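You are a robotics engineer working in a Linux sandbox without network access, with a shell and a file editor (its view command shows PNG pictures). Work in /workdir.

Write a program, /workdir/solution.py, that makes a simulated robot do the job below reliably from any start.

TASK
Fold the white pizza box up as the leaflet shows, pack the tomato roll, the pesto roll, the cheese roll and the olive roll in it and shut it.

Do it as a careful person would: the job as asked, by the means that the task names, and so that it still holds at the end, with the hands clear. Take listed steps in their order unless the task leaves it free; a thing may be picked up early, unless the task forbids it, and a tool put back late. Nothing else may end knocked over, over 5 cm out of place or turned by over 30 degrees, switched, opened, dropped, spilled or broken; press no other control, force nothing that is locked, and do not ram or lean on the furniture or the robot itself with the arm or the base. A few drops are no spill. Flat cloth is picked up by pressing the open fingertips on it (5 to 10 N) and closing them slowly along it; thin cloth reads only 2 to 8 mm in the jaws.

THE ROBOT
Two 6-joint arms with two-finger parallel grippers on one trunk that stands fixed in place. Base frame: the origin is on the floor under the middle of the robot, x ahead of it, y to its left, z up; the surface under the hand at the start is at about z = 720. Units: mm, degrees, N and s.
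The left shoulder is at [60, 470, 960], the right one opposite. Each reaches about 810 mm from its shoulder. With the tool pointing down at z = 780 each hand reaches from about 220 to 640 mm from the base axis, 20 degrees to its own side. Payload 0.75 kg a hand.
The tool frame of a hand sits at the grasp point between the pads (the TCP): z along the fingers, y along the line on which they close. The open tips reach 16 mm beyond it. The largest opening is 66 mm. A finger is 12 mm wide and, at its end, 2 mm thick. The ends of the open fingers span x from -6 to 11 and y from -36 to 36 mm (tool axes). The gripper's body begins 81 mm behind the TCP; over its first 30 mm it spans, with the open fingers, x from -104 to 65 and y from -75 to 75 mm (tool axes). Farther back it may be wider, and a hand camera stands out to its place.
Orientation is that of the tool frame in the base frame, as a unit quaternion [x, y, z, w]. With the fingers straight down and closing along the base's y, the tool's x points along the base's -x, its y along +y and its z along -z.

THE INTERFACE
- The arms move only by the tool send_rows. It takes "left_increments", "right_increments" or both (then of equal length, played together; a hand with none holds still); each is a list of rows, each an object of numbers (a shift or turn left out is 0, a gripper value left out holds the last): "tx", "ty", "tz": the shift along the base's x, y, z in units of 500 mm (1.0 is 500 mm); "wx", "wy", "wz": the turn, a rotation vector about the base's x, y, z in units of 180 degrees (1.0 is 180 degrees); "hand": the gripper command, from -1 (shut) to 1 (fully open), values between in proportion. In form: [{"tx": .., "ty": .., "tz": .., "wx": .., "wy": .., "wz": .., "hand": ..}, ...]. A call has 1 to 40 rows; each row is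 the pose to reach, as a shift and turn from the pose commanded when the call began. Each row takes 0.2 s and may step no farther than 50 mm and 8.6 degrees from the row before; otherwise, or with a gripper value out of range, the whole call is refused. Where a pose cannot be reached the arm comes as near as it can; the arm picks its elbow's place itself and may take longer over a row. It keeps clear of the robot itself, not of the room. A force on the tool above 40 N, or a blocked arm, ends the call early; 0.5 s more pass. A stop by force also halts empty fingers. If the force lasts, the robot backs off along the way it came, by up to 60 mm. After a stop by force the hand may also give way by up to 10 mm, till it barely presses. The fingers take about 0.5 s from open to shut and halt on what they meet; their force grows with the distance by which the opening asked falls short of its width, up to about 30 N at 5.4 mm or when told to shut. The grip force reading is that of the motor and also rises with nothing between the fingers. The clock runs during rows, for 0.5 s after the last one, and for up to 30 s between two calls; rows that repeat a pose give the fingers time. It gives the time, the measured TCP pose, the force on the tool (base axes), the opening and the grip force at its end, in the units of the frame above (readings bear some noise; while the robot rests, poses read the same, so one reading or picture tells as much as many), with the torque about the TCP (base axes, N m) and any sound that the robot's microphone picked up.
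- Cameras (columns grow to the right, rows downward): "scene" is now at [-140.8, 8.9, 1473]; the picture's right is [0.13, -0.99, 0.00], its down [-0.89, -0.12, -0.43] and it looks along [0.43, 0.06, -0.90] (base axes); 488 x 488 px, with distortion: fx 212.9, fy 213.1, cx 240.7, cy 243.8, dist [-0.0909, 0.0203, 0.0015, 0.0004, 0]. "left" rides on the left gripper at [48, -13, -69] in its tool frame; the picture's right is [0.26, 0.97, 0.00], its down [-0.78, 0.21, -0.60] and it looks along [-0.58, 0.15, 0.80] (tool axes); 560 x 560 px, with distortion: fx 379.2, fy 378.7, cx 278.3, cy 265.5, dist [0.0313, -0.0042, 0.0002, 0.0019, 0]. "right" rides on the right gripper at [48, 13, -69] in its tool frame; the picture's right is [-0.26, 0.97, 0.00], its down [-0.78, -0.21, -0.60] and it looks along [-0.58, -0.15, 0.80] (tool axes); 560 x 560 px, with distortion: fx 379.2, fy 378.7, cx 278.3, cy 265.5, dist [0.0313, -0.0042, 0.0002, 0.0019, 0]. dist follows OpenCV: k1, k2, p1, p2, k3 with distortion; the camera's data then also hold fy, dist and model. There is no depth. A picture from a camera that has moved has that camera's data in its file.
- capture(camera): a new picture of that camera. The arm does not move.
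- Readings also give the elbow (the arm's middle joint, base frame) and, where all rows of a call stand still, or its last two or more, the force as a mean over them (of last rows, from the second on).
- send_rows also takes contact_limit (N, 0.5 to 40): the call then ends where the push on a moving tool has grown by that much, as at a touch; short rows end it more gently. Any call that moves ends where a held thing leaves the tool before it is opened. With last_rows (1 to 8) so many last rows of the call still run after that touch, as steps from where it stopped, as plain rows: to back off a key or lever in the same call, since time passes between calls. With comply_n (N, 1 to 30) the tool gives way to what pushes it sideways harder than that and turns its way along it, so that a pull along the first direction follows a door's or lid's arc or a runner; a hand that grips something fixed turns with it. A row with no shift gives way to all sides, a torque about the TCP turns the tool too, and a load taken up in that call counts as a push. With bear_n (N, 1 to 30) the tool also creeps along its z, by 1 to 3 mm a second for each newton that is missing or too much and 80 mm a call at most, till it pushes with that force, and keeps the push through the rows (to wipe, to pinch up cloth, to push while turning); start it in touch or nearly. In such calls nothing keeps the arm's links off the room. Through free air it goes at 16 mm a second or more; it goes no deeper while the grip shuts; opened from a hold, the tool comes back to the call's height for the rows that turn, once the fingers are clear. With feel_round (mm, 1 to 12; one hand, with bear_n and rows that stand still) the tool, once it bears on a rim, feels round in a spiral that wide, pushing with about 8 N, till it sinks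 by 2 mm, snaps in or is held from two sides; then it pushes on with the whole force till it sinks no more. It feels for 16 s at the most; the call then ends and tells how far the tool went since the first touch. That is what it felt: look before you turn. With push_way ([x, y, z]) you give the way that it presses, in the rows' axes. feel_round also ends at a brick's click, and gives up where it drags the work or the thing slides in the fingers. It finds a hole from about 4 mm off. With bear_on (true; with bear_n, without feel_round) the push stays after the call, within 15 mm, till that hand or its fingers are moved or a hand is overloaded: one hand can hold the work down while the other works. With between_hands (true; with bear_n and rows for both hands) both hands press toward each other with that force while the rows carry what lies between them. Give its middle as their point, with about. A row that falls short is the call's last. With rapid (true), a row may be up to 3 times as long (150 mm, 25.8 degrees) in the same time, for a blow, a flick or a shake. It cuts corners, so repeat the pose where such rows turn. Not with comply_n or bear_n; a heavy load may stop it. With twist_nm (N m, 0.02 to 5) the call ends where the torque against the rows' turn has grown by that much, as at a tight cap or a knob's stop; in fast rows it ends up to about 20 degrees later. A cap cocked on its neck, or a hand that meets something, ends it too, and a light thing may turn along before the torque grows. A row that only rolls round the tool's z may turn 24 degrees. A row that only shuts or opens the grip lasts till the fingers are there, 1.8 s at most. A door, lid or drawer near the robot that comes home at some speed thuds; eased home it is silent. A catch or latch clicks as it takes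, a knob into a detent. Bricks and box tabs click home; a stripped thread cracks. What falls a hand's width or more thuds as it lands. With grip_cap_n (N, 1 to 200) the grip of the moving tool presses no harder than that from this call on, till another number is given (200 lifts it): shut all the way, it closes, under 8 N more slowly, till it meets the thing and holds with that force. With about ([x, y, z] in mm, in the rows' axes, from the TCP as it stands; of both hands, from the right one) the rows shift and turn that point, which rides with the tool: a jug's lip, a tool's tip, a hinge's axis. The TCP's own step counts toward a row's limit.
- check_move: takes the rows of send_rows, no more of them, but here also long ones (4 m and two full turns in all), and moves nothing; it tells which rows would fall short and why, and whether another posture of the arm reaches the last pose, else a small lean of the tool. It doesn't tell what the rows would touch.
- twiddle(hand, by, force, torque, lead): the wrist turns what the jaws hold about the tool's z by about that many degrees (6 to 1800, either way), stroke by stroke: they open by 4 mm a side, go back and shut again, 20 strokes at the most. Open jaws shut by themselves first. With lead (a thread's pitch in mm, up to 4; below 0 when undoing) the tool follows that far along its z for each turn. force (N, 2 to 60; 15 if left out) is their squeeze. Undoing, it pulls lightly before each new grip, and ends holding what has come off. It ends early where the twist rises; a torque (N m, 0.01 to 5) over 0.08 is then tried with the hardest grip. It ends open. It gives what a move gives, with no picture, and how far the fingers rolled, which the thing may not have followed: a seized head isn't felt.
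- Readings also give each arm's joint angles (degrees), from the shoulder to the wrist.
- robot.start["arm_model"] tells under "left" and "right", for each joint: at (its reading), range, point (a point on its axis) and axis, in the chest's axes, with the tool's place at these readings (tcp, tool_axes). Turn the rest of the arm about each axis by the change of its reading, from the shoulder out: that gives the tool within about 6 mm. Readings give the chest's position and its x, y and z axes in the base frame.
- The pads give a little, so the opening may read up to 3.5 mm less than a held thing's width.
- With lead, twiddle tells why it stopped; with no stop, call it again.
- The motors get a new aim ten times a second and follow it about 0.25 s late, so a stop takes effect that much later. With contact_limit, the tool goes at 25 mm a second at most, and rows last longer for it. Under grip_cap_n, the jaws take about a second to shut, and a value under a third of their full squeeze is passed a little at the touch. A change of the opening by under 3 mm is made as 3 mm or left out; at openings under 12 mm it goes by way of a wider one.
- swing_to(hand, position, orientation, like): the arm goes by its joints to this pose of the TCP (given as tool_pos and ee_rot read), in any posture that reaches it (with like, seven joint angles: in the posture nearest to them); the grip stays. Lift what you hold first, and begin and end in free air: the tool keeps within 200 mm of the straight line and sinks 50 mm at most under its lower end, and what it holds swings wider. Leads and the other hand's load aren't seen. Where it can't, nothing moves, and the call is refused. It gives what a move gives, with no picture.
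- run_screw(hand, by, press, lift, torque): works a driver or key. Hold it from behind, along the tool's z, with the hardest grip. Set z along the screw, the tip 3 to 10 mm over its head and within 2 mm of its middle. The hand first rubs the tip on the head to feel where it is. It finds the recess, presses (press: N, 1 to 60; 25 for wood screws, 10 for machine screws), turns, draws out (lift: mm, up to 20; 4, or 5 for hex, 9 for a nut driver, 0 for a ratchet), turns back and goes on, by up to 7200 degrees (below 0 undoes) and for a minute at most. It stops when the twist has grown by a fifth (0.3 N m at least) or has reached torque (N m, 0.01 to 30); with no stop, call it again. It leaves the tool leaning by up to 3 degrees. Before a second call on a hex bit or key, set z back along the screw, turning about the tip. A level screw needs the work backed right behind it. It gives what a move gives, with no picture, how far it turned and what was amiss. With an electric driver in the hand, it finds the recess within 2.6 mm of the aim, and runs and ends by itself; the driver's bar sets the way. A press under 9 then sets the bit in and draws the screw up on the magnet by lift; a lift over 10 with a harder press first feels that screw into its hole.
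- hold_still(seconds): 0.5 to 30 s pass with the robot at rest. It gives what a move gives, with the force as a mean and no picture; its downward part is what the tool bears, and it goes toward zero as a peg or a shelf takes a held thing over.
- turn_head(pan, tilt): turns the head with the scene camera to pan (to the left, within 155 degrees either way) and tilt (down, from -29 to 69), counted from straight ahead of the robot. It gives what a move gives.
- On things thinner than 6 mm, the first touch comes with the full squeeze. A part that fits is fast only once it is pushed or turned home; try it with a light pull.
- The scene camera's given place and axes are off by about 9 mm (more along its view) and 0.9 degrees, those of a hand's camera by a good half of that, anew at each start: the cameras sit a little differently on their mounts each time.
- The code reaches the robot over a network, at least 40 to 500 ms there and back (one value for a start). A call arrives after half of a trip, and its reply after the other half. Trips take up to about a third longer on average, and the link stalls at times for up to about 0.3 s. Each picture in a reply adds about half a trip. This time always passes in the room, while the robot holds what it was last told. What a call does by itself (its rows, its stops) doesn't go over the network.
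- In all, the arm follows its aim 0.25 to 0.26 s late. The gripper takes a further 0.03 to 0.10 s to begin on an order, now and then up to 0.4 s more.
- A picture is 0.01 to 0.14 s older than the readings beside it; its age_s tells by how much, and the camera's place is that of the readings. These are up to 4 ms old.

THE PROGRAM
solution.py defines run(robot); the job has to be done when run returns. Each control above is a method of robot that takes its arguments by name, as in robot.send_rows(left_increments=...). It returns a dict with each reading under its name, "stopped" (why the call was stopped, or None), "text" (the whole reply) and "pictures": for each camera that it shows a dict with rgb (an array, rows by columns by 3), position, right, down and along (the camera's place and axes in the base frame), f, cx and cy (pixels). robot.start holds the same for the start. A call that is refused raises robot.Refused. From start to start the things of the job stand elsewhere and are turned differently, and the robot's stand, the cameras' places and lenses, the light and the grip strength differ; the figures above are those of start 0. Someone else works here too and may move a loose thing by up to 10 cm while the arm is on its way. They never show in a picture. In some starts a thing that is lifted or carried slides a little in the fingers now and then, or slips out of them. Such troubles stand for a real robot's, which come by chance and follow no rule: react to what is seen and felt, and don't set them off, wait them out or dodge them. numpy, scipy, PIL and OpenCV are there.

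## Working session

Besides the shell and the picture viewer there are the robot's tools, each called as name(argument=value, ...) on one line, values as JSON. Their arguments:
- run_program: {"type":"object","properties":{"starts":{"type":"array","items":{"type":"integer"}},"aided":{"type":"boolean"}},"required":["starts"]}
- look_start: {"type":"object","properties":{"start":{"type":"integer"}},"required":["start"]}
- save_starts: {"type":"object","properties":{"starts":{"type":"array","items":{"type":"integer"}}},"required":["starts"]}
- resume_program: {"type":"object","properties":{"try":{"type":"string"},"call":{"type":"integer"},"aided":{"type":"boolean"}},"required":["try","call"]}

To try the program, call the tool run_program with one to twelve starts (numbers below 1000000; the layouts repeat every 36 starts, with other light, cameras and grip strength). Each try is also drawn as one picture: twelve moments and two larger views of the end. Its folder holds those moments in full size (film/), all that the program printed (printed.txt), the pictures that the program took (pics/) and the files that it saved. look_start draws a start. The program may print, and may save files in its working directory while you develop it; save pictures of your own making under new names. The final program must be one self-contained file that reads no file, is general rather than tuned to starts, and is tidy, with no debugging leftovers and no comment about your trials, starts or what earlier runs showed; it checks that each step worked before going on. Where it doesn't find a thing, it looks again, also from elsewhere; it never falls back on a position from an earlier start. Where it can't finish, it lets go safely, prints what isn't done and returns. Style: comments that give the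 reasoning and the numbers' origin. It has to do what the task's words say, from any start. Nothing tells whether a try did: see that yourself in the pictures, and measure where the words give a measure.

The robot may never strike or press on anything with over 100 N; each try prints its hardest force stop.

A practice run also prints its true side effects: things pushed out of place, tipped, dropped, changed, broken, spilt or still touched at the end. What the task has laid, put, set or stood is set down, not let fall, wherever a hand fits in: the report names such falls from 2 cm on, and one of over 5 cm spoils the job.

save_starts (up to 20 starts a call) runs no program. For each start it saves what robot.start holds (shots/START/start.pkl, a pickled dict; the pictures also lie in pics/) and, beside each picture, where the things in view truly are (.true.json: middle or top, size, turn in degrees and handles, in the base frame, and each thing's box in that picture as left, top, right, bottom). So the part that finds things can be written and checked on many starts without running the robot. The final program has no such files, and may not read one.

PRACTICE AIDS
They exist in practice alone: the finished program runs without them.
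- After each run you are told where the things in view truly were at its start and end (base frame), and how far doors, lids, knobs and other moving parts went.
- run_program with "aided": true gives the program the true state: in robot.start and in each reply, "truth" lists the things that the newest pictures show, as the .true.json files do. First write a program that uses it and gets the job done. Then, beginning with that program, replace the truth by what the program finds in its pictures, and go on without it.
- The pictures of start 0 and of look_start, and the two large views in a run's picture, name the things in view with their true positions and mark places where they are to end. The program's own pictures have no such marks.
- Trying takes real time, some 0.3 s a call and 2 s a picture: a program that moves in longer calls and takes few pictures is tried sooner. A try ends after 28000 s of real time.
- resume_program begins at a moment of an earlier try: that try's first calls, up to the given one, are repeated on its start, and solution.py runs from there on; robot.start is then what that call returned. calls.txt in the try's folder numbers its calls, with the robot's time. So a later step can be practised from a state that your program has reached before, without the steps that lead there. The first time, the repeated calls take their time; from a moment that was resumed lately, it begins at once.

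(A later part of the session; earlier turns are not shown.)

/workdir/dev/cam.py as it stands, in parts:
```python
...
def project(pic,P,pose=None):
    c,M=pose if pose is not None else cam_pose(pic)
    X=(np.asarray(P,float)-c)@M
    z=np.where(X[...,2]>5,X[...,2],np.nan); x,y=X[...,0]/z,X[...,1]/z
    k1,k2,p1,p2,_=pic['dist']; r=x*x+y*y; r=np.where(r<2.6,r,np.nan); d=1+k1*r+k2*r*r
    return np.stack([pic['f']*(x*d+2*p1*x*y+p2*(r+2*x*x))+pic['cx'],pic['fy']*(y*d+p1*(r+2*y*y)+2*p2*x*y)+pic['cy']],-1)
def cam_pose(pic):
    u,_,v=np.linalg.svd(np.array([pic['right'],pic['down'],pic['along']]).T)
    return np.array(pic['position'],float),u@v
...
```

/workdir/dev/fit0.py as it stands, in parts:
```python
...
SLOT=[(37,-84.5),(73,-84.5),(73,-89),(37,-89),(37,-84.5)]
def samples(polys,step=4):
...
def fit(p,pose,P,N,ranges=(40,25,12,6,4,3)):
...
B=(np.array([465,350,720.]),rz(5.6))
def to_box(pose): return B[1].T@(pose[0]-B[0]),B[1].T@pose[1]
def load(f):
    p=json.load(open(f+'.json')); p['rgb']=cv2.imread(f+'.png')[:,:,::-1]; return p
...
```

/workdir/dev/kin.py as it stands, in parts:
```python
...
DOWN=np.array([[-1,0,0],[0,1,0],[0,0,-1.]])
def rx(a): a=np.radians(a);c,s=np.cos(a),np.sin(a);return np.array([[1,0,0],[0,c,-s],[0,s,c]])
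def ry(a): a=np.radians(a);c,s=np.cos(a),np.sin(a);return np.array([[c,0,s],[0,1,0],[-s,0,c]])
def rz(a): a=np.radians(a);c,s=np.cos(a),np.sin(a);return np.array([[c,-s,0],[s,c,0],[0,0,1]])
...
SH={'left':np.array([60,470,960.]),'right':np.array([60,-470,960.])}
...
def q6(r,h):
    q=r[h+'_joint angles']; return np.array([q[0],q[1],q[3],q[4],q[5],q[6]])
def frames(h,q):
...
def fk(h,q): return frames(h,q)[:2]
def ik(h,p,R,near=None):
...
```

View /workdir/v/a.png

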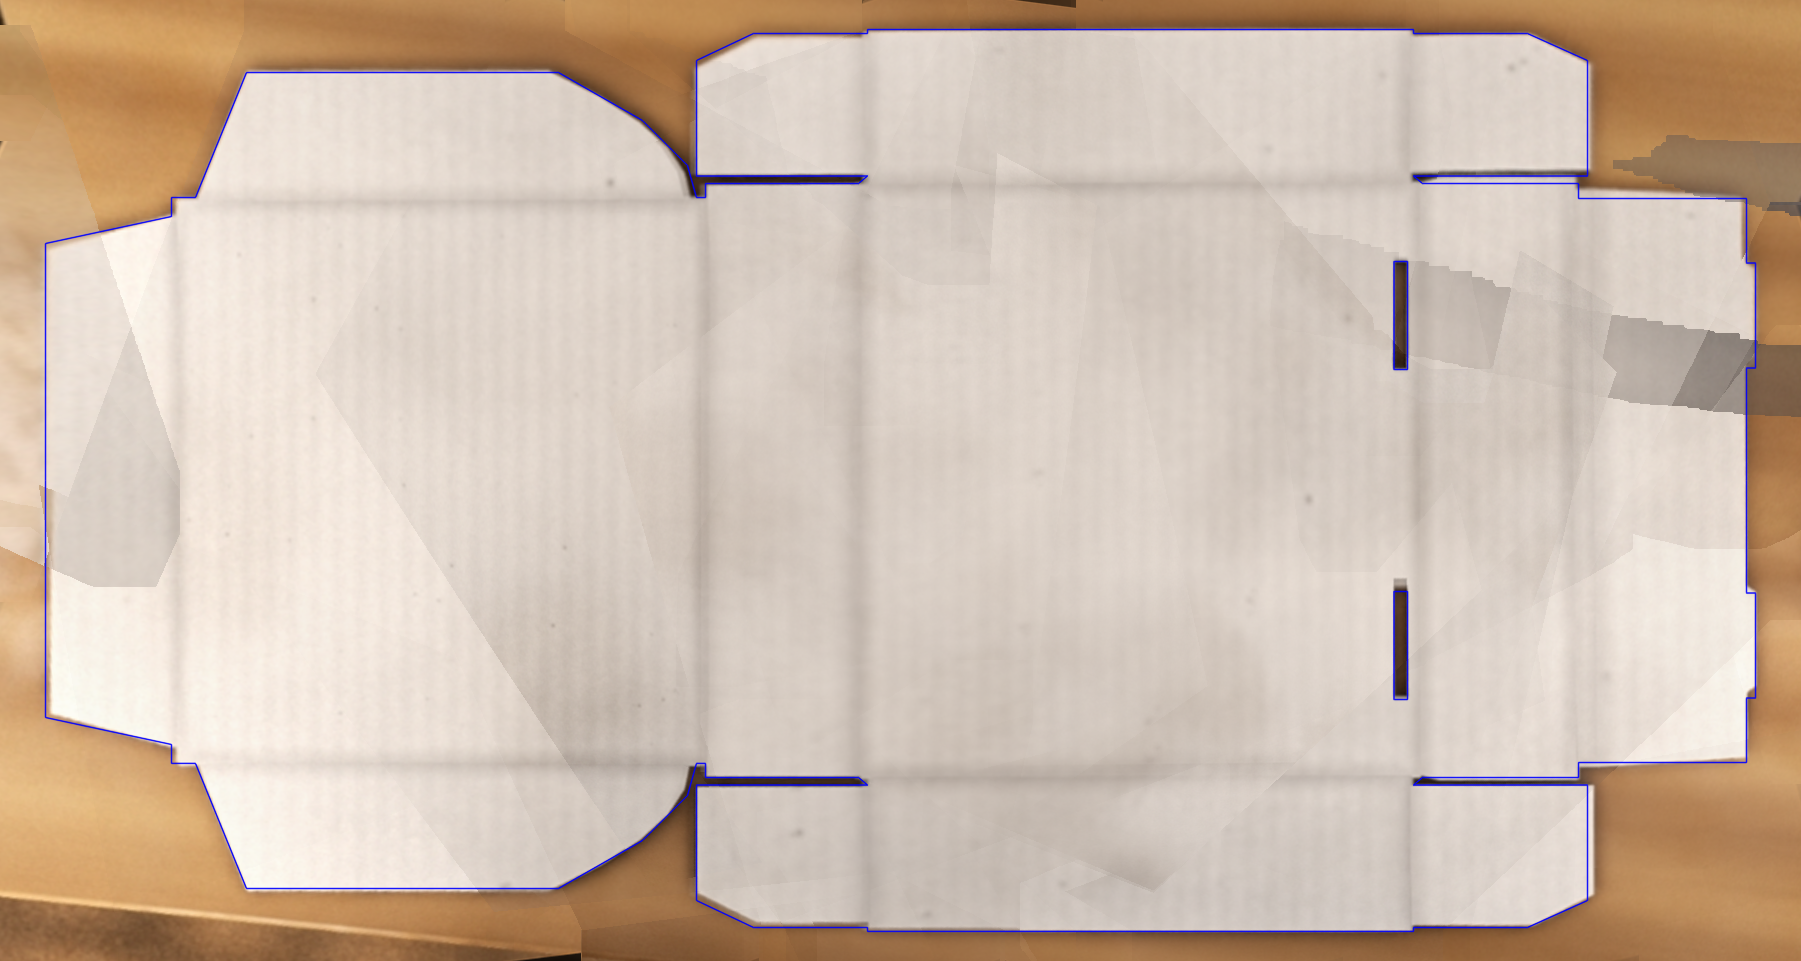

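```bash
cd /workdir; cat > dev/fit1.py <<'E'
from fit0 import *
np.set_printoptions(precision=2,suppress=True,linewidth=170)
HALF=[(0,-201.5),(37.5,-201.5),(37.5,-205),(72.5,-205),(72.5,-201.5),(96,-201.5),(96,-145),(100,-145),(100,-94),(101.8,-91),(101.8,-150),(140,-150),(148.5,-129),(148.5,-91),(150.5,-91),(150.5,91),(148.5,91),(148.5,129),(140,148),(101.8,148),(101.8,91),(99,94),(99,145),(94.3,145),(94.3,149),(105,152),(120,166),(136.5,194),(136.5,298),(94.3,315),(94.3,323),(88,323),(79,364.5),(0,364.5)]
P,N,I=samples([HALF,SLOT])
L=pickle.load(open('runs/005_start0/log.pkl','rb'))
R_=[r for kind,h,c,r in L if kind=='cap' and h=='left']
def obs(p,pose,P,N,rg=3):
    img=cv2.GaussianBlur(p['rgb'][...,2].astype(np.float32),(0,0),.8)
    dark=(cv2.GaussianBlur(p['rgb'].max(2),(0,0),1)<85).astype(np.uint8)
    dark=cv2.dilate(cv2.morphologyEx(dark,cv2.MORPH_OPEN,np.ones((15,15))),np.ones((13,13)))
    a=project(p,P,pose);n=project(p,P+N*.5,pose)-a
    t=project(p,P+np.cross(N,[0,0,1])*.5,pose)-a; t/=np.linalg.norm(t,axis=1)[:,None]
    n=n-t*(n*t).sum(1)[:,None];n/=np.linalg.norm(n,axis=1)[:,None]
    idx=np.where(np.isfinite(a).all(1)&(a>3).all(1)&(a<556).all(1))[0];s=np.arange(-rg-1,rg+1.1,.5)
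    S=a[idx,None]+n[idx,None]*s[:,None]
    v=map_coordinates(img,[S[...,1],S[...,0]],order=1,mode='nearest');d=map_coordinates(dark,[S[...,1],S[...,0]],order=0,mode='constant',cval=1)
    g=(v[:,:-2]-v[:,2:])*(d[:,1:-1]==0);k=g[:,1:-1].argmax(1)+1;r=np.arange(len(k));good=g[r,k]>15
    den=g[r,k-1]-2*g[r,k]+g[r,k+1];off=s[1:-1][k]+.5*np.clip(.5*(g[r,k-1]-g[r,k+1])/np.minimum(den,-1e-3),-1,1)
    idx=idx[good];return idx,a[idx]+n[idx]*off[good,None],n[idx]
import os
if not os.path.exists('dev/obs.pkl'):
    O=[]
    for r in R_:
        p=r['pictures']['left'];p0=to_box(cam_pose(p));best=None
        for a in (0,2):
          for b in (-2,0):
            f=fit(p,(p0[0],rx(a)@ry(b)@rz(-4.5)@p0[1]),P,N,ranges=(20,12,6,4,3));sc=(np.abs(f[2])<1).sum()
            if best is None or sc>best[0]: best=(sc,f)
        pose=best[1][0];O.append((pose,)+obs(p,pose,P,N,4))
    pickle.dump(O,open('dev/obs.pkl','wb'))
O=pickle.load(open('dev/obs.pkl','rb'))
CAMP=np.array([48,-13,-69.]);
def grav(q):
    p,R,ax,pts=frames('left',q);e,w=pts[2],pts[3]
    ms=[(.95,SH['left']+.68*(e-SH['left']),2),(.4,e+.35*(w-e),3),(.35,e+.8*(w-e),4),(.1,w+R[:,2]*45,5),(.65,w+R[:,2]*115-R[:,0]*8,6)]
    return np.array([sum(np.dot(np.cross((c-pts[j])/1000,[0,0,-9.81*m]),ax[j]) for m,c,k in ms if k>j) for j in range(6)])
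Q=[q6(r,'left') for r in R_];G=[grav(q) for q in Q]
def model(x,i,use):
    r=R_[i];c,M=cam_pose(r['pictures']['left']);q=Q[i];p0,R0=fk('left',q)
    dq=x[:6]+use[0]*x[6:12]*G[i]+use[1]*x[12:18]*np.tanh(G[i]/.1)
    p1,R1=fk('left',q+dq)
    c=R0.T@(c-p0)+x[18:21];M=Rot.from_rotvec(x[21:24],degrees=True).as_matrix()@R0.T@M
    c=p1+R1@c;M=R1@M
    Rb=rz(5.6+x[27]);return Rb.T@(c-B[0]-x[24:27]),Rb.T@M
sig=np.r_[[3]*6,[3,.3,.3,3,3,3],[1]*6,[4]*3,[1]*3,[.3,.3,.1,.3],[1.5]*45,2]
for use in ((0,0),(1,0),(0,1),(1,1),None):
    def res(x,full=False):
        out=[]
        for i,(pose,idx,T,n) in enumerate(O):
            if use is None: y=x[74+6*i:80+6*i];ps=(pose[0]+y[:3],Rot.from_rotvec(y[3:],degrees=True).as_matrix()@pose[1])
            else: ps=model(x,i,use)
            PP=P[idx]+N[idx]*x[28+I[idx],None];vis=((pose[0]-PP)*N[idx]).sum(1)>0;PP[vis,2]+=x[73]
            out.append(((project(R_[i]['pictures']['left'],PP,ps)-T)*n).sum(1))
        if full: return out
        return np.r_[np.concatenate(out),x[:74]/sig*.7,x[74:]*.01,10*x[28+15]]
    x=np.zeros(74 if use is not None else 74+6*len(O))
    x=least_squares(res,x,loss='soft_l1',f_scale=1,max_nfev=8).x
    o=least_squares(res,x,loss='cauchy',f_scale=.7,max_nfev=10);x=o.x
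    print(use,o.cost,np.array([np.median(np.abs(e)) for e in res(x,True)]))
    print(' off',x[:6],'k',x[6:12],'bl',x[12:18],'cam',x[18:24],'box',x[24:28],'zvis',x[73])
    if use in (None,(1,1)): print({(HALF+SLOT[:1])[k-1] if k<34 else k:round(float(x[28+k]),1) for k in sorted(set(I))})
E
time python3 dev/fit1.py
```

```text
Traceback (most recent call last):
  File "/workdir/dev/fit1.py", line 37, in <module>
    Q=[q6(r,'left') for r in R_];G=[grav(q) for q in Q]
       ~~^^^^^^^^^^
  File "/workdir/dev/kin.py", line 11, in q6
    q=r[h+'_joint angles']; return np.array([q[0],q[1],q[3],q[4],q[5],q[6]])
      ~^^^^^^^^^^^^^^^^^^^
KeyError: 'left_joint angles'

real	0m6.132s
user	0m6.128s
sys	0m0.198s
```

```bash
cd /workdir; python3 - <<'E'
import pickle
L=pickle.load(open('runs/005_start0/log.pkl','rb'))
print([k for k in L[2][3]], L[2][3]['text'])
E
sed -i "s/^R_=.*/R_=[{**L[i-1][3],**L[i][3]} for i in range(len(L)) if L[i][0]=='cap' and L[i][1]=='left']/" dev/fit1.py; time python3 dev/fit1.py
```

```text
['stopped', 'text', 'taken', 'truth', 'pictures'] taken
(0, 0) 270.19492534660964 [0.2  0.38 0.11 0.36 0.24 0.19 0.26 0.21 0.24 0.3  0.18 0.29 0.26 0.33 0.24 0.18 0.2  0.32 0.48 0.16 0.2  0.39 0.28 0.19 0.62 0.13 0.33 0.24 0.33 0.35]
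 off [ 1.    0.08 -0.08 -2.6  -0.43 -5.46] k [-0.  0. -0.  0.  0. -0.] bl [-0.  0. -0. -0. -0.  0.] cam [-0.71 -2.01  1.64 -0.11 -0.52 -2.62] box [ 1.57  0.    0.1  -0.14] zvis -0.11635821742324118
(1, 0) 248.44748655460867 [0.22 0.29 0.12 0.31 0.26 0.16 0.28 0.2  0.21 0.24 0.18 0.24 0.19 0.45 0.16 0.15 0.23 0.34 0.49 0.14 0.19 0.33 0.29 0.15 0.37 0.41 0.18 0.11 0.27 0.65]
 off [ 0.72  0.38 -0.2  -2.6  -0.43 -2.29] k [-0.   -0.02 -0.02 -0.06 -0.04  1.99] bl [ 0. -0.  0. -0.  0.  0.] cam [ 0.09  0.48  1.59 -0.11 -0.53  0.55] box [ 2.93  1.69 -0.43  0.14] zvis -0.11647189159393431
(0, 1) 259.7192911640179 [0.27 0.3  0.11 0.35 0.26 0.19 0.27 0.22 0.21 0.26 0.15 0.24 0.22 0.35 0.26 0.16 0.19 0.35 0.44 0.15 0.24 0.33 0.29 0.17 0.58 0.15 0.28 0.25 0.35 0.39]
 off [ 0.97  0.06 -0.08 -2.59 -0.41 -2.98] k [-0.  0.  0. -0. -0.  0.] bl [ 0.    0.02 -0.02  0.01  0.01  0.34] cam [-0.13  0.01  1.79 -0.1  -0.52 -0.13] box [ 1.73  0.   -0.03 -0.12] zvis -0.08529653280340771
(1, 1) 330.1068569637358 [0.34 0.32 0.15 0.47 0.31 0.25 0.3  0.26 0.25 0.31 0.22 0.29 0.22 0.41 0.22 0.16 0.3  0.27 0.43 0.16 0.29 0.34 0.31 0.14 0.85 0.16 0.5  0.37 0.66 0.08]
 off [ 1.02  0.05 -0.02 -2.61 -0.45 -1.85] k [-0.    0.    0.   -0.   -0.24  0.  ] bl [-0.    0.05 -0.02  0.01  0.02  0.04] cam [ 0.1   1.    1.06 -0.08 -0.51  0.99] box [ 1.02 -0.13  0.28 -0.17] zvis 0.10438377897220125
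{(0, -201.5): -0.1, (37.5, -205): -0.3, (72.5, -201.5): 0.0, (96, -201.5): -0.4, (100, -145): 0.3, (101.8, -91): -0.4, (101.8, -150): 0.7, (140, -150): 0.0, (148.5, -129): -0.3, (150.5, -91): -0.5, (148.5, 91): -0.4, (148.5, 129): -0.4, (140, 148): 1.0, (101.8, 148): -0.2, (99, 94): -0.0, (94.3, 149): -0.4, (105, 152): -0.5, (120, 166): -0.4, (136.5, 194): 0.7, (136.5, 298): 0.2, (94.3, 315): 0.1, (88, 323): -0.1, (79, 364.5): -0.1, np.int64(34): 1.0, np.int64(36): -0.9}
None 130.54941362924166 [0.12 0.1  0.07 0.12 0.15 0.12 0.18 0.12 0.13 0.13 0.12 0.13 0.13 0.09 0.11 0.14 0.13 0.11 0.13 0.11 0.11 0.16 0.11 0.09 0.08 0.07 0.09 0.06 0.06 0.03]
 off [0. 0. 0. 0. 0. 0.] k [0. 0. 0. 0. 0. 0.] bl [0. 0. 0. 0. 0. 0.] cam [0. 0. 0. 0. 0. 0.] box [0. 0. 0. 0.] zvis -0.19285387192266024
{(0, -201.5): 0.6, (37.5, -205): 0.0, (72.5, -201.5): 0.6, (96, -201.5): -0.6, (100, -145): 0.7, (101.8, -91): -0.8, (101.8, -150): 1.7, (140, -150): 0.2, (148.5, -129): 0.0, (150.5, -91): -0.0, (148.5, 91): 0.0, (148.5, 129): -0.3, (140, 148): 1.3, (101.8, 148): -0.7, (99, 94): 0.3, (94.3, 149): -1.8, (105, 152): -0.9, (120, 166): -0.4, (136.5, 194): 1.5, (136.5, 298): 2.7, (94.3, 315): 1.0, (88, 323): 1.2, (79, 364.5): 2.4, np.int64(34): 1.5, np.int64(36): -1.5}
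real	0m39.566s
user	0m49.426s
sys	0m0.325s
```

```bash
cd /workdir; cat > dev/a5.py <<'E'
from fit0 import *
np.set_printoptions(precision=2,suppress=True,linewidth=170)
L=pickle.load(open('runs/005_start0/log.pkl','rb'))
R_=[{**L[i-1][3],**L[i][3]} for i in range(len(L)) if L[i][0]=='cap' and L[i][1]=='left'][-6:]
r=R_[0];c,M=cam_pose(r['pictures']['left']);R=Rot.from_quat(r['left_ee_rot']).as_matrix()
c=R.T@(c-r['left_tool_pos']);M=R.T@M;print(c,M.round(4).tolist(),[r['left_opening'] for r in R_])
# hand-picked points (picture turned by 180), per opening
pts={'A tip+x':[(144,341),(175,348),(206,355),(238,362),(259,367),None],
'A tip-x':[(161,310),(189,316),(220,322),(249,329),(270,332),None],
'B tip+x':[(412,405),(377,396),(340,387),(306,379),(283,374),None],
'B tip-x':[(414,367),(380,359),(346,351),None,None,None],
'B tip outer':[(418,405),(383,397),(346,388),(312,380),(289,375),None],
'A knee':[None,None,(49,202),(118,216),(165,222),(195,227)],
'B knee':[None,None,(454,276),(371,261),None,(266,240)],
}
for k,v in pts.items():
    s=1 if k[0]=='A' else -1
    def res(x):
        return np.concatenate([project(r['pictures']['left'],x+[0,s*r['left_opening']/2,0],(c,M))-(559-np.array(u)) for r,u in zip(R_,v) if u])
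    o=least_squares(res,[0,0,0.]);print(k,o.x,np.abs(o.fun).max())
out=[]
for s,r in ((1,R_[0]),(-1,R_[0])):
    z,x=np.meshgrid(np.arange(-70,25,.125),np.arange(-30,50,.125))
    m=np.nan_to_num(project(r['pictures']['left'],np.stack([x,0*x+s*33,z],-1),(c,M)),nan=-1).astype(np.float32)
    im=cv2.remap(r['pictures']['left']['rgb'][:,:,::-1].copy(),m[...,0],m[...,1],cv2.INTER_CUBIC);im=(255*(im/255)**.5).astype(np.uint8)
    im[::80]=(255,0,0);im[:,::80]=(255,0,0);im[240]=(0,0,255);im[:,560]=(0,0,255);out.append(im)
cv2.imwrite('v/a.png',np.hstack(out))
E
python3 dev/a5.py
```

```text
[ 46.6  -12.65 -69.88] [[0.2539, -0.7765, -0.5766], [0.9672, 0.2033, 0.1522], [-0.001, -0.5964, 0.8027]] [66.1, 49.9, 33.1, 17.1, 6.1, 0.0]
A tip+x [ 9.17 -0.45 14.02] 0.7473039092103022
A tip-x [-0.56 -0.33 13.93] 1.5187410909110781
B tip+x [ 9.2  -0.38 13.88] 0.7803397549026272
B tip-x [-0.71 -0.35 14.34] 0.19260975333770602
B tip outer [ 8.82 -1.79 14.35] 0.8958803601060481
A knee [ 21.25   3.21 -42.59] 2.000722336424701
B knee [ 23.05  -5.43 -44.77] 7.8143663036397015
```

View /workdir/v/a.png

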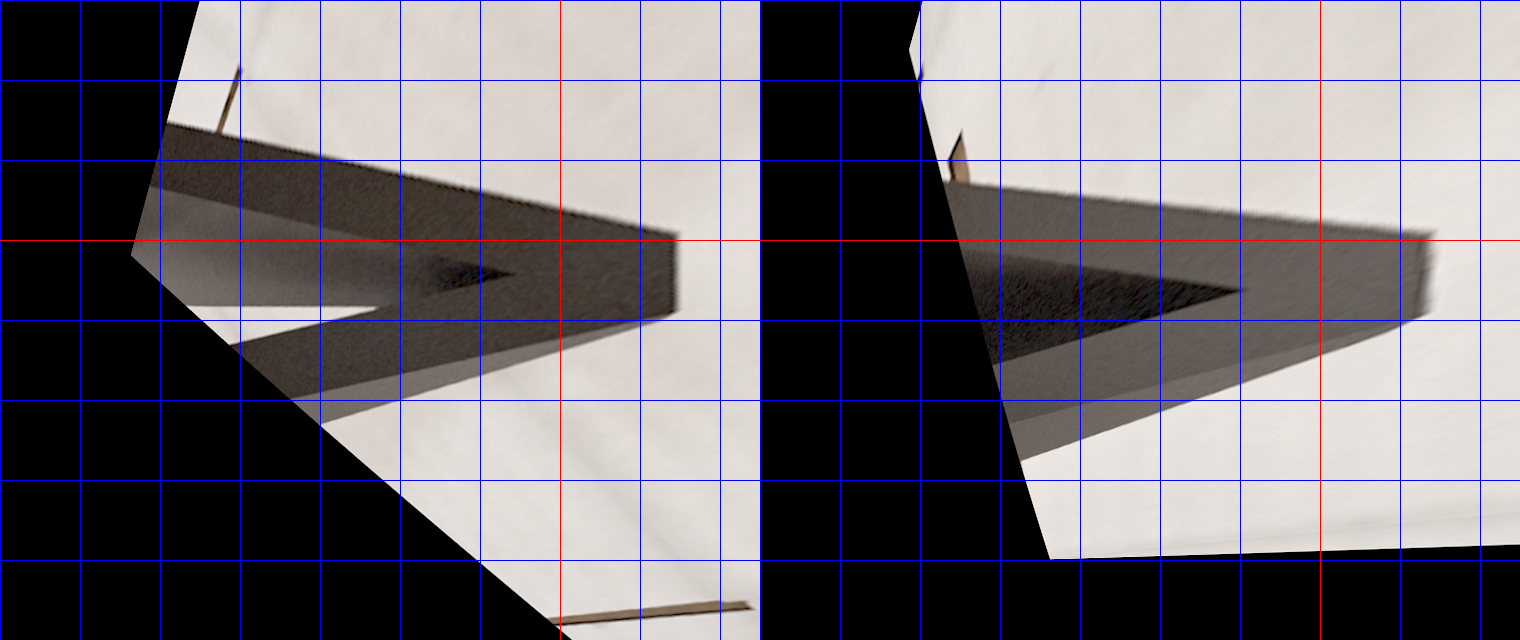

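```bash
cd /workdir; cat >> dev/kin.py <<'E'
def grav(h,q):
    p,R,ax,pts=frames(h,q);e,w=pts[2],pts[3]
    ms=[(.95,SH[h]+.68*(e-SH[h]),2),(.4,e+.35*(w-e),3),(.35,e+.8*(w-e),4),(.1,w+R[:,2]*45,5),(.65,w+R[:,2]*115-R[:,0]*8,6)]
    return np.array([sum(np.dot(np.cross((c-pts[j])/1000,[0,0,-9.81*m]),ax[j]) for m,c,k in ms if k>j) for j in range(6)])
def jac(h,q):
    p,R,ax,pts=frames(h,q)
    return np.vstack([np.cross(ax,(p-pts)/1000).T,ax.T])
E
cat > dev/a6.py <<'E'
from fit0 import *
np.set_printoptions(precision=2,suppress=True,linewidth=170)
L=pickle.load(open('runs/005_start0/log.pkl','rb'));S=pickle.load(open('shots/0/start.pkl','rb'))
R0=Rot.from_quat(S['left_ee_rot']).as_matrix()
D=[(c,r) for kind,h,c,r in L if kind=='go' and h=='left']
Q=np.array([q6(r,'left') for c,r in D]);G=np.array([grav('left',q) for q in Q])
TAU=np.array([jac('left',q).T@np.r_[r['left_mean force'],r['left_wrist_torque']] for q,(c,r) in zip(Q,D)])
def errs(x):
    return np.array([q-ik('left',c[0]+x[:3],c[1]@Rot.from_rotvec(x[3:6],degrees=True).as_matrix(),q) for q,(c,r) in zip(Q,D)])
def lin(E):
    out=[];co=[]
    for j in range(6):
        A=np.c_[TAU[:,j],G[:,j]];k=np.linalg.lstsq(A,E[:,j],rcond=None)[0];out.append(E[:,j]-A@k);co.append(k)
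    return np.array(out).T,np.array(co)
o=least_squares(lambda x:(lin(errs(x))[0]*[3,3,3,1,1,.5]).ravel(),np.zeros(6));print(o.x,Rot.from_matrix(R0.T@DOWN).as_rotvec(degrees=True))
E=errs(o.x);r,co=lin(E);print(co.T,r.std(0))
dq=np.diff(Q,axis=0,prepend=Q[:1])
im=np.full((800,1500,3),255,np.uint8)
for j in range(6):
    ox,oy=500*(j%3)+250,400*(j//3)+200;g=G[:,j]/max(np.abs(G[:,j]).max(),1e-3) if j else (Q[:,0]-15)/40
    cv2.line(im,(ox-240,oy),(ox+240,oy),0);cv2.line(im,(ox,oy-190),(ox,oy+190),0)
    for k in (-1,1): cv2.line(im,(ox-240,oy+k*90),(ox+240,oy+k*90),(200,200,200))
    cv2.putText(im,f'{j} Gmax {np.abs(G[:,j]).max():.2f}',(ox-240,oy-170),0,.6,0)
    for i in range(len(Q)):
        if abs(dq[i,j])>.15: cv2.circle(im,(int(ox+g[i]*240),int(oy-E[i,j]*90)),5 if abs(dq[i,j])>2 else 2,(0,0,255) if dq[i,j]>0 else (255,0,0),-1)
cv2.imwrite('v/a.png',im)
R_=[{**L[i-1][3],**L[i][3]} for i in range(len(L)) if L[i][0]=='cap' and L[i][1]=='left']
A=[]
for r in R_:
    c,M=cam_pose(r['pictures']['left']);R=Rot.from_quat(r['left_ee_rot']).as_matrix();p,R2=fk('left',q6(r,'left'))
    A.append(np.r_[R.T@(c-r['left_tool_pos']),R2.T@(c-p),R2.T@M[:,2]*57.3,p-r['left_tool_pos']])
print(np.mean(A,0),np.std(A,0));print(np.array(A)[-7:])
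E
python3 dev/a6.py
```

```text
[ 1.85 -0.48  4.54  0.25 -1.01  0.03] [ 0.23 -0.69 -0.11]
[[ 0.15  0.2   0.09  0.   -0.06 -0.46]
 [ 0.    0.1   0.12  1.06  0.44 -0.74]] [0.13 0.74 0.21 0.18 0.23 0.28]
[ 46.94 -12.67 -69.79  47.18 -12.73 -70.08 -33.13   8.72  45.93   0.31   0.03  -0.38] [0.18 0.14 0.15 0.26 0.43 0.25 0.04 0.05 0.03 0.25 0.27 0.25]
[[ 46.89 -12.88 -70.02  47.53 -12.24 -70.52 -33.08   8.67  45.98   0.77  -0.23  -0.47]
 [ 46.6  -12.65 -69.88  47.31 -12.75 -69.74 -33.12   8.74  45.93   0.53   0.06  -0.25]
 [ 46.78 -12.59 -69.67  47.3  -12.9  -69.9  -33.17   8.75  45.89   0.1    0.27  -0.48]
 [ 46.9  -12.55 -69.45  47.26 -12.87 -69.86 -33.17   8.74  45.9    0.04   0.33  -0.55]
 [ 46.62 -12.84 -69.8   47.11 -13.14 -70.09 -33.17   8.74  45.9    0.06   0.31  -0.52]
 [ 46.6  -12.84 -69.9   47.12 -13.22 -70.14 -33.17   8.73  45.9    0.1    0.37  -0.48]
 [ 47.11 -12.6  -69.57  47.42 -12.78 -69.9  -33.18   8.71  45.89   0.04   0.23  -0.45]]
```

View /workdir/v/a.png

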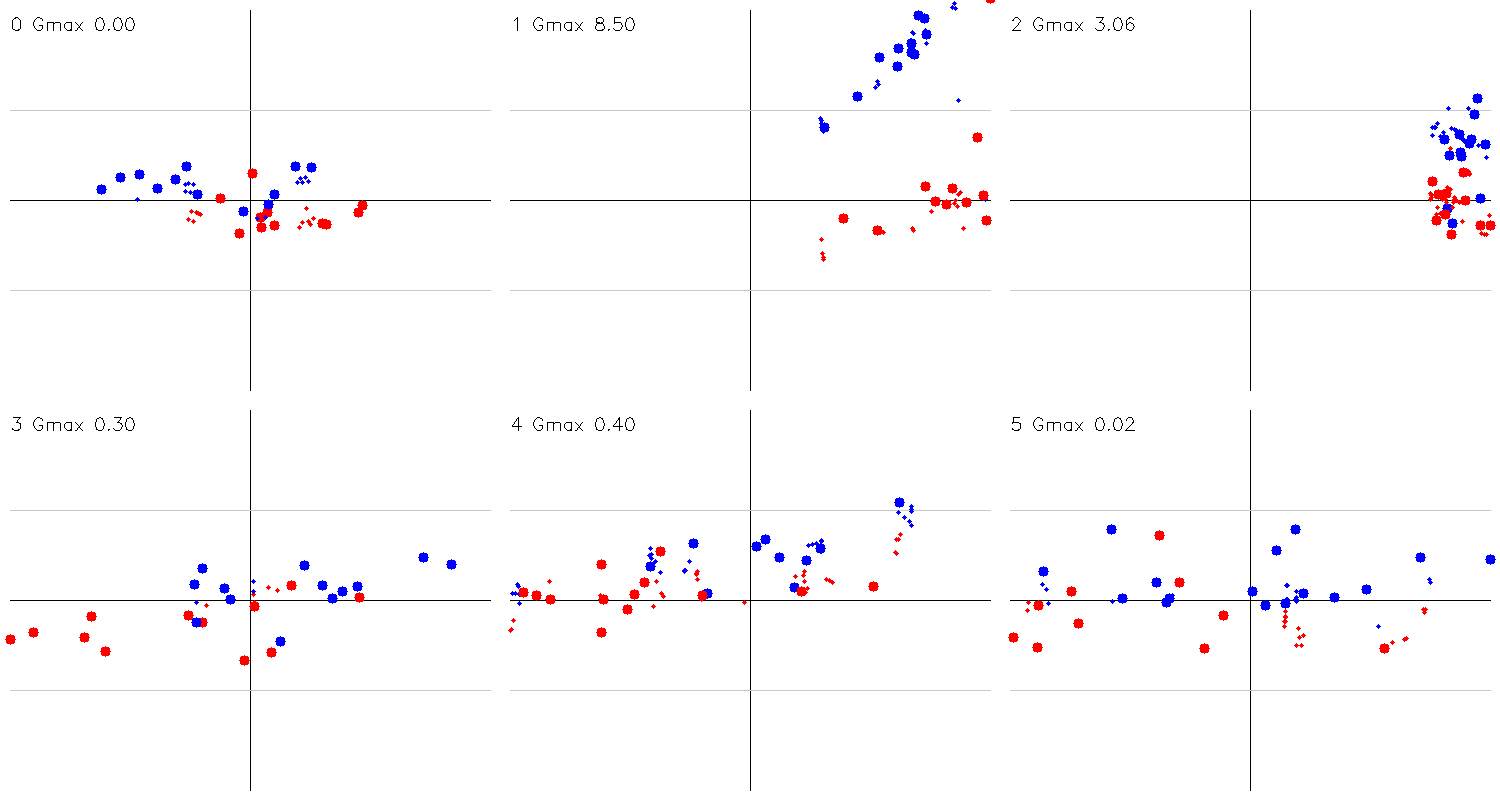

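```bash
cd /workdir; cat > dev/a7.py <<'E'
exec(open('dev/a6.py').read().split('def lin')[0])
dq=np.diff(Q,axis=0,prepend=Q[:1]);W=(np.abs(dq)>.15)*np.array([2,3,3,1,1,.5])
def res(x): return ((errs(x)-(x[6:12]*G-np.sign(dq)*(x[12:18]+x[18:24]*np.abs(G))))*W)
o=least_squares(lambda x:np.r_[res(x).ravel(),x[18:24]*[1,.1,5,5,5,5],x[6:12]*.1],np.zeros(24),loss='soft_l1',f_scale=.3);print(o.x.reshape(4,6).round(3).tolist());r=res(o.x)/[2,3,3,1,1,.5];print([r[W[:,j]>0,j].std().round(2) for j in range(6)])
E
python3 dev/a7.py
cat > dev/a8.py <<'E'
from fit0 import *
L=pickle.load(open('runs/005_start0/log.pkl','rb'))
R_=[{**L[i-1][3],**L[i][3]} for i in range(len(L)) if L[i][0]=='cap' and L[i][1]=='left'][-6:]
r=R_[0];c,M=cam_pose(r['pictures']['left']);R=Rot.from_quat(r['left_ee_rot']).as_matrix()
c=R.T@(c-r['left_tool_pos']);M=R.T@M
out=[]
for r in (R_[4],R_[5]):
    z,y=np.meshgrid(np.arange(-60,25,.125),np.arange(-45,45,.125))
    m=np.nan_to_num(project(r['pictures']['left'],np.stack([9.2+(14-z)*.23,y,z],-1),(c,M)),nan=-1).astype(np.float32)
    im=cv2.remap(r['pictures']['left']['rgb'][:,:,::-1].copy(),m[...,0],m[...,1],cv2.INTER_CUBIC);im=(255*(im/255)**.5).astype(np.uint8)
    im[40::80]=(255,0,0);im[:,::80]=(255,0,0);im[360]=(0,0,255);im[:,480]=(0,0,255);out.append(im)
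cv2.imwrite('v/a.png',np.hstack(out))
E
python3 dev/a8.py
```

```text
[[1.536, -0.173, 6.682, 0.215, -0.982, 0.04], [-0.0, 0.187, 0.131, 0.928, 0.687, -0.528], [0.174, 0.519, 0.305, 0.089, 0.153, 0.176], [-0.0, 0.078, 0.02, 0.001, -0.002, -0.0]]
[np.float64(0.14), np.float64(0.46), np.float64(0.25), np.float64(0.21), np.float64(0.17), np.float64(0.23)]
```

View /workdir/v/a.png

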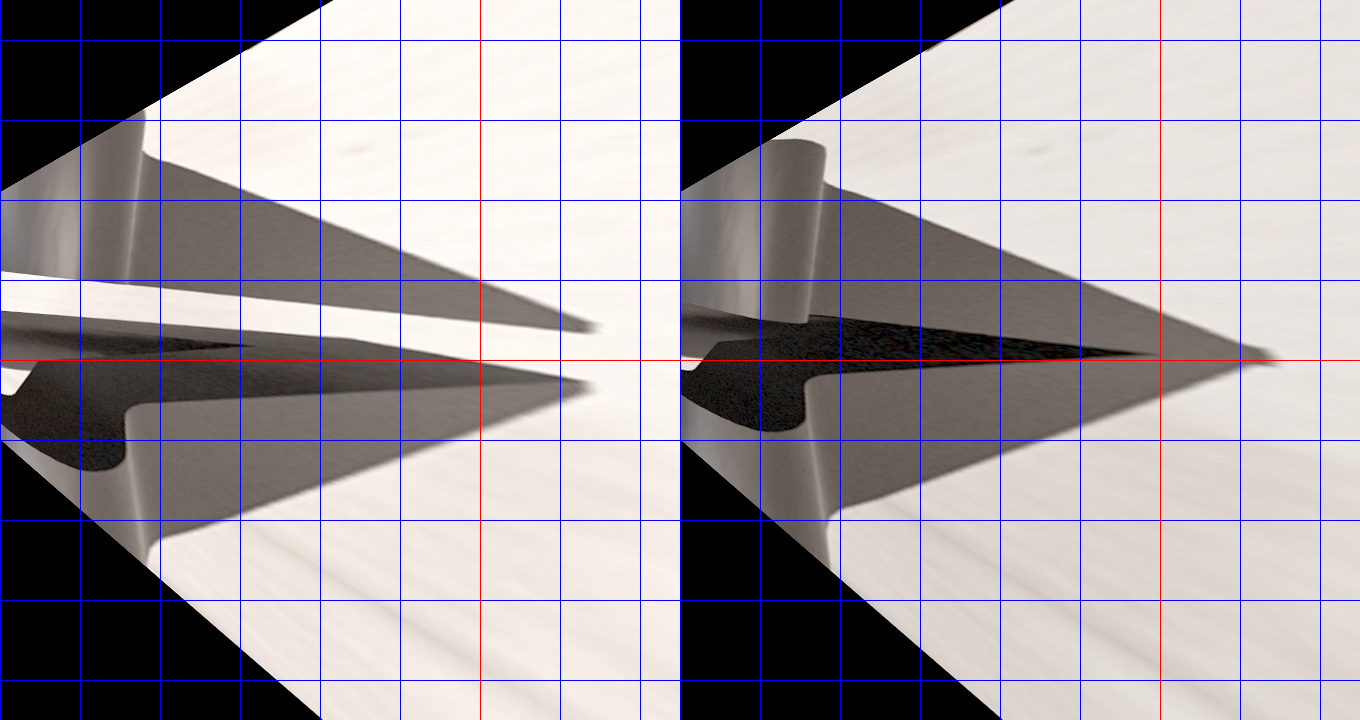

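```bash
cd /workdir; cat > dev/mot.py <<'E'
SAG=np.array([0,.187,.131,.93,.69,0]); FR0=np.array([.2,.5,.32,.12,.15,.18]); FR1=np.array([0,.072,.02,0,0,0])
GIVE=np.array([.3,.22,.25,1.5,1.5,1.5])
TIP=np.array([4.3,0,15.])
def unit(v): v=np.asarray(v,float); return v/np.linalg.norm(v)
def turn(w): return Rot.from_rotvec(np.asarray(w,float),degrees=True).as_matrix()
def rotvec(R): return Rot.from_matrix(R).as_rotvec(degrees=True)
class Arm:
    def __init__(s,h,r):
        s.h=h; s.off=np.zeros(6); s.read(r); s.lead=np.zeros(6); s.trim=np.zeros(6)
        s.cmd=fk(h,s.q-SAG*grav(h,s.q)); s.aim=s.q.copy(); s.open=66.; s.goal=s.pose(); s.push=np.zeros(3)
    def read(s,r):
        h=s.h; q=q6(r,h); p=np.array(r[h+'_tool_pos']); P,R=fk(h,q)
        J=jac(h,q)[:3,:3]*1000*np.pi/180
        q[:3]+=np.linalg.solve(J.T@J+np.eye(3),J.T@(p-P))
        s.q=q; s.gap=r[h+'_opening']; s.force=np.array(r.get(h+'_mean force',r[h+'_contact_force']))
    def pose(s): return fk(s.h,s.q+s.off)
    def command(s,p,R,push):
        q=ik(s.h,p,R,s.aim+s.off)
        if q is None: raise RuntimeError(f'out of reach {s.h} {p}')
        q=q-s.off; G=grav(s.h,q)
        s.lead=np.clip(s.lead+(q-s.aim)/.06,-1,1); s.aim=q
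        return fk(s.h,q-SAG*G+s.lead*(FR0+FR1*abs(G))+s.trim+GIVE*(jac(s.h,q)[:3].T@push))
def line(a,b,mm,deg):
    w=rotvec(b[1]@a[1].T); d=b[0]-a[0]; n=int(np.ceil(max(np.linalg.norm(d)/mm,np.linalg.norm(w)/deg,1e-6)))
    return [(a[0]+d*i/n,turn(w*i/n)@a[1]) for i in range(1,n+1)]
class Rig:
    def __init__(s,robot):
        s.robot=robot; s.arms={h:Arm(h,robot.start) for h in SH}
    def play(s,paths,**kw):
        """paths: {arm: [(p,R,opening,push)]}"""
        n=max(map(len,paths.values())); C={}
        for a,path in paths.items():
            path=path+path[-1:]*(n-len(path)); C[a]=[a.command(p,R,f)+(o,) for p,R,o,f in path]
            a.goal=path[-1][:2]; a.open=path[-1][2]; a.push=path[-1][3]
        rows={a:[] for a in C}; prev={a:a.cmd for a in C}
        for i in range(n):
            k=int(max(max(np.linalg.norm(C[a][i][0]-prev[a][0])/48,np.linalg.norm(rotvec(C[a][i][1]@prev[a][1].T))/8.3) for a in C))+1
            for a in C:
                p,R,o=C[a][i]; w=rotvec(R@prev[a][1].T)
                rows[a]+=[(prev[a][0]+(p-prev[a][0])*j/k,turn(w*j/k)@prev[a][1],o) for j in range(1,k+1)]; prev[a]=(p,R)
        n=len(next(iter(rows.values()))); i=0
        while i<n:
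            m=min(40,n-i)
            while any(np.linalg.norm(rotvec(r[1]@a.cmd[1].T))>170 for a in C for r in rows[a][i:i+m]): m-=1
            args={a.h+'_increments':[dict(zip(('tx','ty','tz','wx','wy','wz','hand'),map(float,[*((p-a.cmd[0])/500),*(rotvec(R@a.cmd[1].T)/180),np.clip(o/33-1,-1,1)]))) for p,R,o in rows[a][i:i+m]] for a in C}
            r=s.robot.send_rows(**args,**kw); i+=m
            for a in C: a.cmd=rows[a][i-1][:2]
            for a in s.arms.values(): a.read(r)
            if r['stopped']:
                print('STOPPED',r['stopped'])
                for a in C: a.cmd=fk(a.h,a.q-SAG*grav(a.h,a.q)); a.aim=a.q.copy(); a.goal=a.pose(); a.lead*=0
                break
        return r
    def path(s,a,poses,opening=None,push=(0,0,0),mm=30,deg=7):
        o=a.open if opening is None else opening; out=[]; last=a.goal
        for P in poses: out+=[(p,R,o,np.array(push,float)) for p,R in line(last,P,mm,deg)]; last=P
        return out
    def go(s,a,*poses,opening=None,push=(0,0,0),mm=30,deg=7,rest=0,**kw):
        path=s.path(a,poses,opening,push,mm,deg); return s.play({a:path+path[-1:]*rest},**kw)
    def settle(s,a,tol=1.):
        for i in range(3):
            p,R=a.pose()
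            if np.linalg.norm(p-a.goal[0])<tol: break
            e=a.aim-a.q; big=abs(e)>.06
            a.trim+=np.where(big&(e*a.lead>0),e*.9,0); a.lead=np.where(big,np.sign(e),a.lead*.5)
            s.go(a,a.goal,push=a.push)
def at(point,R,local=TIP): return np.asarray(point,float)-R@local,R
E
cat > dev/harness.py <<'E'
import pickle,os,sys
np.set_printoptions(precision=1,suppress=True,linewidth=200)
SHORT={'left side':'LS','right side':'RS','left front ear':'LFE','right front ear':'RFE','left back ear':'LBE','right back ear':'RBE','front wall':'FW','wall top':'WT','inner wall':'IW','back wall':'BW','lid':'LID','left lid wing':'LW','right lid wing':'RW'}
class Spy:
    def __init__(s,robot,n=0):
        s.r=robot; s.start=robot.start; s.Refused=robot.Refused; s.n=n; s.log=[]; s.T={}; s.note(robot.start)
    def note(s,r):
        s.last=r
        if 'truth' in r:
            t=r['truth']; t=t['things'] if isinstance(t,dict) else t
            s.now={x['name'].replace('white pizza box','').strip():x for x in t}; s.T.update(s.now)
    def __getattr__(s,k):
        f=getattr(s.r,k)
        def g(**kw):
            r=f(**kw); s.n+=1; s.note(r); s.log.append((s.n,k,kw if k!='send_rows' else None,r))
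            snd=[l for l in r['text'].split('\n') if any(w in l.lower() for w in ('sound','click','thud','heard'))]
            if snd: print('  ',s.n,snd)
            return r
        return g
    def box(s):
        t=s.T['']; c=np.array(t['centre']); yaw=t['yaw']
        return np.array([c[0],c[1],720.]),rz(yaw)
    def state(s):
        n=getattr(s,'now',{}); b=n.get('')
        return (f"box {b['centre']} y{b['yaw']:.0f} t{b['tilt']} " if b else '')+' '.join(f"{SHORT.get(k,k)}{t['now']:.0f}" for k,t in n.items() if 'now' in t and abs(t['now'])>.5)
def show(rig,a,tag=''):
    p,R=a.pose(); print(rig.robot.n,tag,'err',p-a.goal[0],'F',a.force,'gap',a.gap,'|',rig.robot.state())
def checkpoint(obj,rig):
    r=rig.robot; rig.robot=None; pickle.dump(obj,open(f'ck_{r.n}.pkl','wb')); rig.robot=r; print('checkpoint',r.n)
def dump(spy): pickle.dump(spy.log,open('log.pkl','wb'))
E
cat > dev/e3.py <<'E'
def run(robot):
    spy=Spy(robot); rig=Rig(spy); L=rig.arms['left']; Rr=rig.arms['right']
    L.off=np.array([.95,.06,-.08,-2.6,-.42,-2.9]); L.goal=L.pose()
    c,Rb=np.array([466.6,350,720.]),rz(5.5)
    W=lambda *p:c+Rb@np.array(p,float)
    try:
        rig.go(Rr,(np.array([470,30,860.]),rz(90)@ry(-15)@DOWN))
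        R=Rb@rz(-90)@DOWN   # tool y along +u
        near=TIP+[0,-33,0]
        def pose(t,z=0,u=87): return at(W(u,0,3+z),Rb@ry(-t)@rz(-90)@DOWN,near)
        rig.go(L,pose(-2.6,50)); show(rig,L)
        rig.go(L,pose(-2.6,20),mm=6); show(rig,L); rig.settle(L); show(rig,L); spy.capture(camera='left')
        checkpoint(rig,rig)
        for z in (10,5,2,0,-2,-4,-6,-8):
            rig.go(L,pose(-2.6,z),mm=3,rest=1); show(rig,L,f'z{z}'); print('   tip z',(L.pose()[0]+L.pose()[1]@near)[2])
        spy.capture(camera='left');spy.capture(camera='right')
        rig.go(L,pose(-2.6,-8),opening=50,grip_cap_n=3,rest=6); show(rig,L,'close')
        spy.capture(camera='left')
        for t in (2,6,12,18,24,30):
            rig.go(L,pose(t,-8),deg=2); spy.capture(camera='right'); show(rig,L,f't{t}')
        spy.capture(camera='left')
        rig.go(L,pose(30,-8),opening=66,rest=4); show(rig,L,'open')
        rig.go(L,pose(30,60)); spy.capture(camera='right'); show(rig,L,'up')
        spy.hold_still(seconds=5); show(rig,L,'wait')
    finally: dump(spy)
E
cat > dev/mont.py <<'E'
import sys,glob,cv2,numpy as np,os
d=sorted(glob.glob('/workdir/runs/*'))[-1] if sys.argv[1]=='-' else glob.glob(f'/workdir/runs/{sys.argv[1]}*')[0]
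import pickle
size=int(sys.argv[2]); sel=sys.argv[3:] 
L=pickle.load(open(d+'/log.pkl','rb'));ims=[]
for n,k,kw,r in L:
    for c,p in r.get('pictures',{}).items():
        if sel and not any((s==c) or (s.isdigit() and int(s)==n) or ('-' in s and int(s.split('-')[0])<=n<=int(s.split('-')[1])) for s in sel): continue
        im=p['rgb'][:,:,::-1].copy()
        if c!='scene' and p['down'][2]>0: im=cv2.rotate(im,cv2.ROTATE_180)
        im=cv2.resize(im,(size,size),interpolation=cv2.INTER_AREA);cv2.putText(im,f'{n}{c[0]}',(3,20),0,.7,(0,255,0),2);ims.append(im)
w=max(1,min(len(ims),1700//size))
while len(ims)%w: ims.append(ims[0]*0)
cv2.imwrite('/workdir/v/a.png',np.vstack([np.hstack(ims[i:i+w]) for i in range(0,len(ims),w)]))
E
cat dev/kin.py dev/mot.py dev/harness.py dev/e3.py > solution.py
```

```text
(no output)
```

run_program(starts=[0], aided=true)

```text
start 0: the program crashed; ended at 0 s after 0 calls; force stops 0; side effects: none; picture: runs/006_start0/film.png
truly, at the start (base frame, mm): white pizza box middle [465.0, 350.0, 721.0], turned 6.0 degrees; tomato roll middle [543.0, -3.0, 742.0], turned -38.0 degrees; white pizza box inside top [465.0, 351.0, 723.0], turned 6.0 degrees; pesto roll middle [472.0, 52.0, 742.0], turned 42.0 degrees; cheese roll middle [484.0, -79.0, 742.0], turned 122.0 degrees; olive roll middle [413.0, -23.0, 742.0], turned -158.0 degrees; white pizza box back wall middle [453.0, 469.0, 721.0], turned to -0.0 degrees (shut 90.0, open 0.0); white pizza box left side middle [341.0, 337.0, 721.0], turned to 0.0 degrees (shut 90.0, open 0.0); white pizza box left back ear middle [329.0, 456.0, 721.0], turned to 0.0 degrees (shut 90.0, open 0.0); white pizza box front wall middle [477.0, 230.0, 721.0], turned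 to -0.0 degrees (shut 90.0, open 0.0); white pizza box right side middle [589.0, 362.0, 721.0], turned to 0.0 degrees (shut 90.0, open 0.0); white pizza box right back ear middle [577.0, 481.0, 721.0], turned to 0.0 degrees (shut 90.0, open 0.0); white pizza box wall top middle [480.0, 202.0, 721.0], turned to -0.0 degrees (shut 90.0, open 0.0); white pizza box left front ear middle [353.0, 218.0, 721.0], turned to -0.0 degrees (shut 90.0, open 0.0); white pizza box lid middle [442.0, 583.0, 721.0], turned to 0.0 degrees (shut 90.0, open 0.0); white pizza box inner wall middle [483.0, 173.0, 721.0], turned to -0.0 degrees (shut 90.0, open 0.0)
truly, at the end (base frame, mm): white pizza box middle [465.0, 350.0, 721.0], turned 6.0 degrees; tomato roll middle [543.0, -3.0, 742.0], turned -38.0 degrees; white pizza box inside top [465.0, 351.0, 723.0], turned 6.0 degrees; pesto roll middle [472.0, 52.0, 742.0], turned 42.0 degrees; cheese roll middle [484.0, -79.0, 742.0], turned 122.0 degrees; olive roll middle [413.0, -23.0, 742.0], turned -158.0 degrees; white pizza box back wall middle [453.0, 469.0, 721.0], turned to -0.0 degrees (shut 90.0, open 0.0); white pizza box left side middle [341.0, 337.0, 721.0], turned to 0.0 degrees (shut 90.0, open 0.0); white pizza box left back ear middle [329.0, 456.0, 721.0], turned to 0.0 degrees (shut 90.0, open 0.0); white pizza box front wall middle [477.0, 230.0, 721.0], turned to -0.0 degrees (shut 90.0, open 0.0); white pizza box right side middle [589.0, 362.0, 721.0], turned to 0.0 degrees (shut 90.0, open 0.0); white pizza box right back ear middle [577.0, 481.0, 721.0], turned to 0.0 degrees (shut 90.0, open 0.0); white pizza box wall top middle [480.0, 202.0, 721.0], turned to -0.0 degrees (shut 90.0, open 0.0); white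 pizza box left front ear middle [353.0, 218.0, 721.0], turned to -0.0 degrees (shut 90.0, open 0.0); white pizza box lid middle [442.0, 583.0, 721.0], turned to 0.0 degrees (shut 90.0, open 0.0); white pizza box inner wall middle [483.0, 173.0, 721.0], turned to -0.0 degrees (shut 90.0, open 0.0)
truly, parts that move: white pizza box back wall turns from 90 (shut) to 0 (open) degrees: -0 at the start, -0 to -0 on the way, -0 at the end; white pizza box left side turns from 90 (shut) to 0 (open) degrees: 0 at the start, 0 to 0 on the way, 0 at the end; white pizza box left back ear turns from 90 (shut) to 0 (open) degrees: 0 at the start, 0 to 0 on the way, 0 at the end; white pizza box front wall turns from 90 (shut) to 0 (open) degrees: -0 at the start, -0 to -0 on the way, -0 at the end; white pizza box right side turns from 90 (shut) to 0 (open) degrees: 0 at the start, 0 to 0 on the way, 0 at the end; white pizza box right back ear turns from 90 (shut) to 0 (open) degrees: 0 at the start, 0 to 0 on the way, 0 at the end; white pizza box wall top turns from 90 (shut) to 0 (open) degrees: -0 at the start, -0 to -0 on the way, -0 at the end; white pizza box left front ear turns from 90 (shut) to 0 (open) degrees: -0 at the start, -0 to -0 on the way, -0 at the end
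Traceback (most recent call last):
  File "solution.py", line 149, in run
    rig.go(Rr,(np.array([470,30,860.]),rz(90)@ry(-15)@DOWN))
    ~~~~~~^^^^^^^^^^^^^^^^^^^^^^^^^^^^^^^^^^^^^^^^^^^^^^^^^^
  File "solution.py", line 104, in go
    path=s.path(a,poses,opening,push,mm,deg); return s.play({a:path+path[-1:]*rest},**kw)
                                                     ~~~~~~^^^^^^^^^^^^^^^^^^^^^^^^^^^^^^
  File "solution.py", line 78, in play
    path=path+path[-1:]*(n-len(path)); C[a]=[a.command(p,R,f)+(o,) for p,R,o,f in path]
                                             ~~~~~~~~~^^^^^^^
  File "solution.py", line 64, in command
    if q is None: raise RuntimeError(f'out of reach {s.h} {p}')
                  ^^^^^^^^^^^^^^^^^^^^^^^^^^^^^^^^^^^^^^^^^^^^^
RuntimeError: out of reach right [470.  30. 860.]
```

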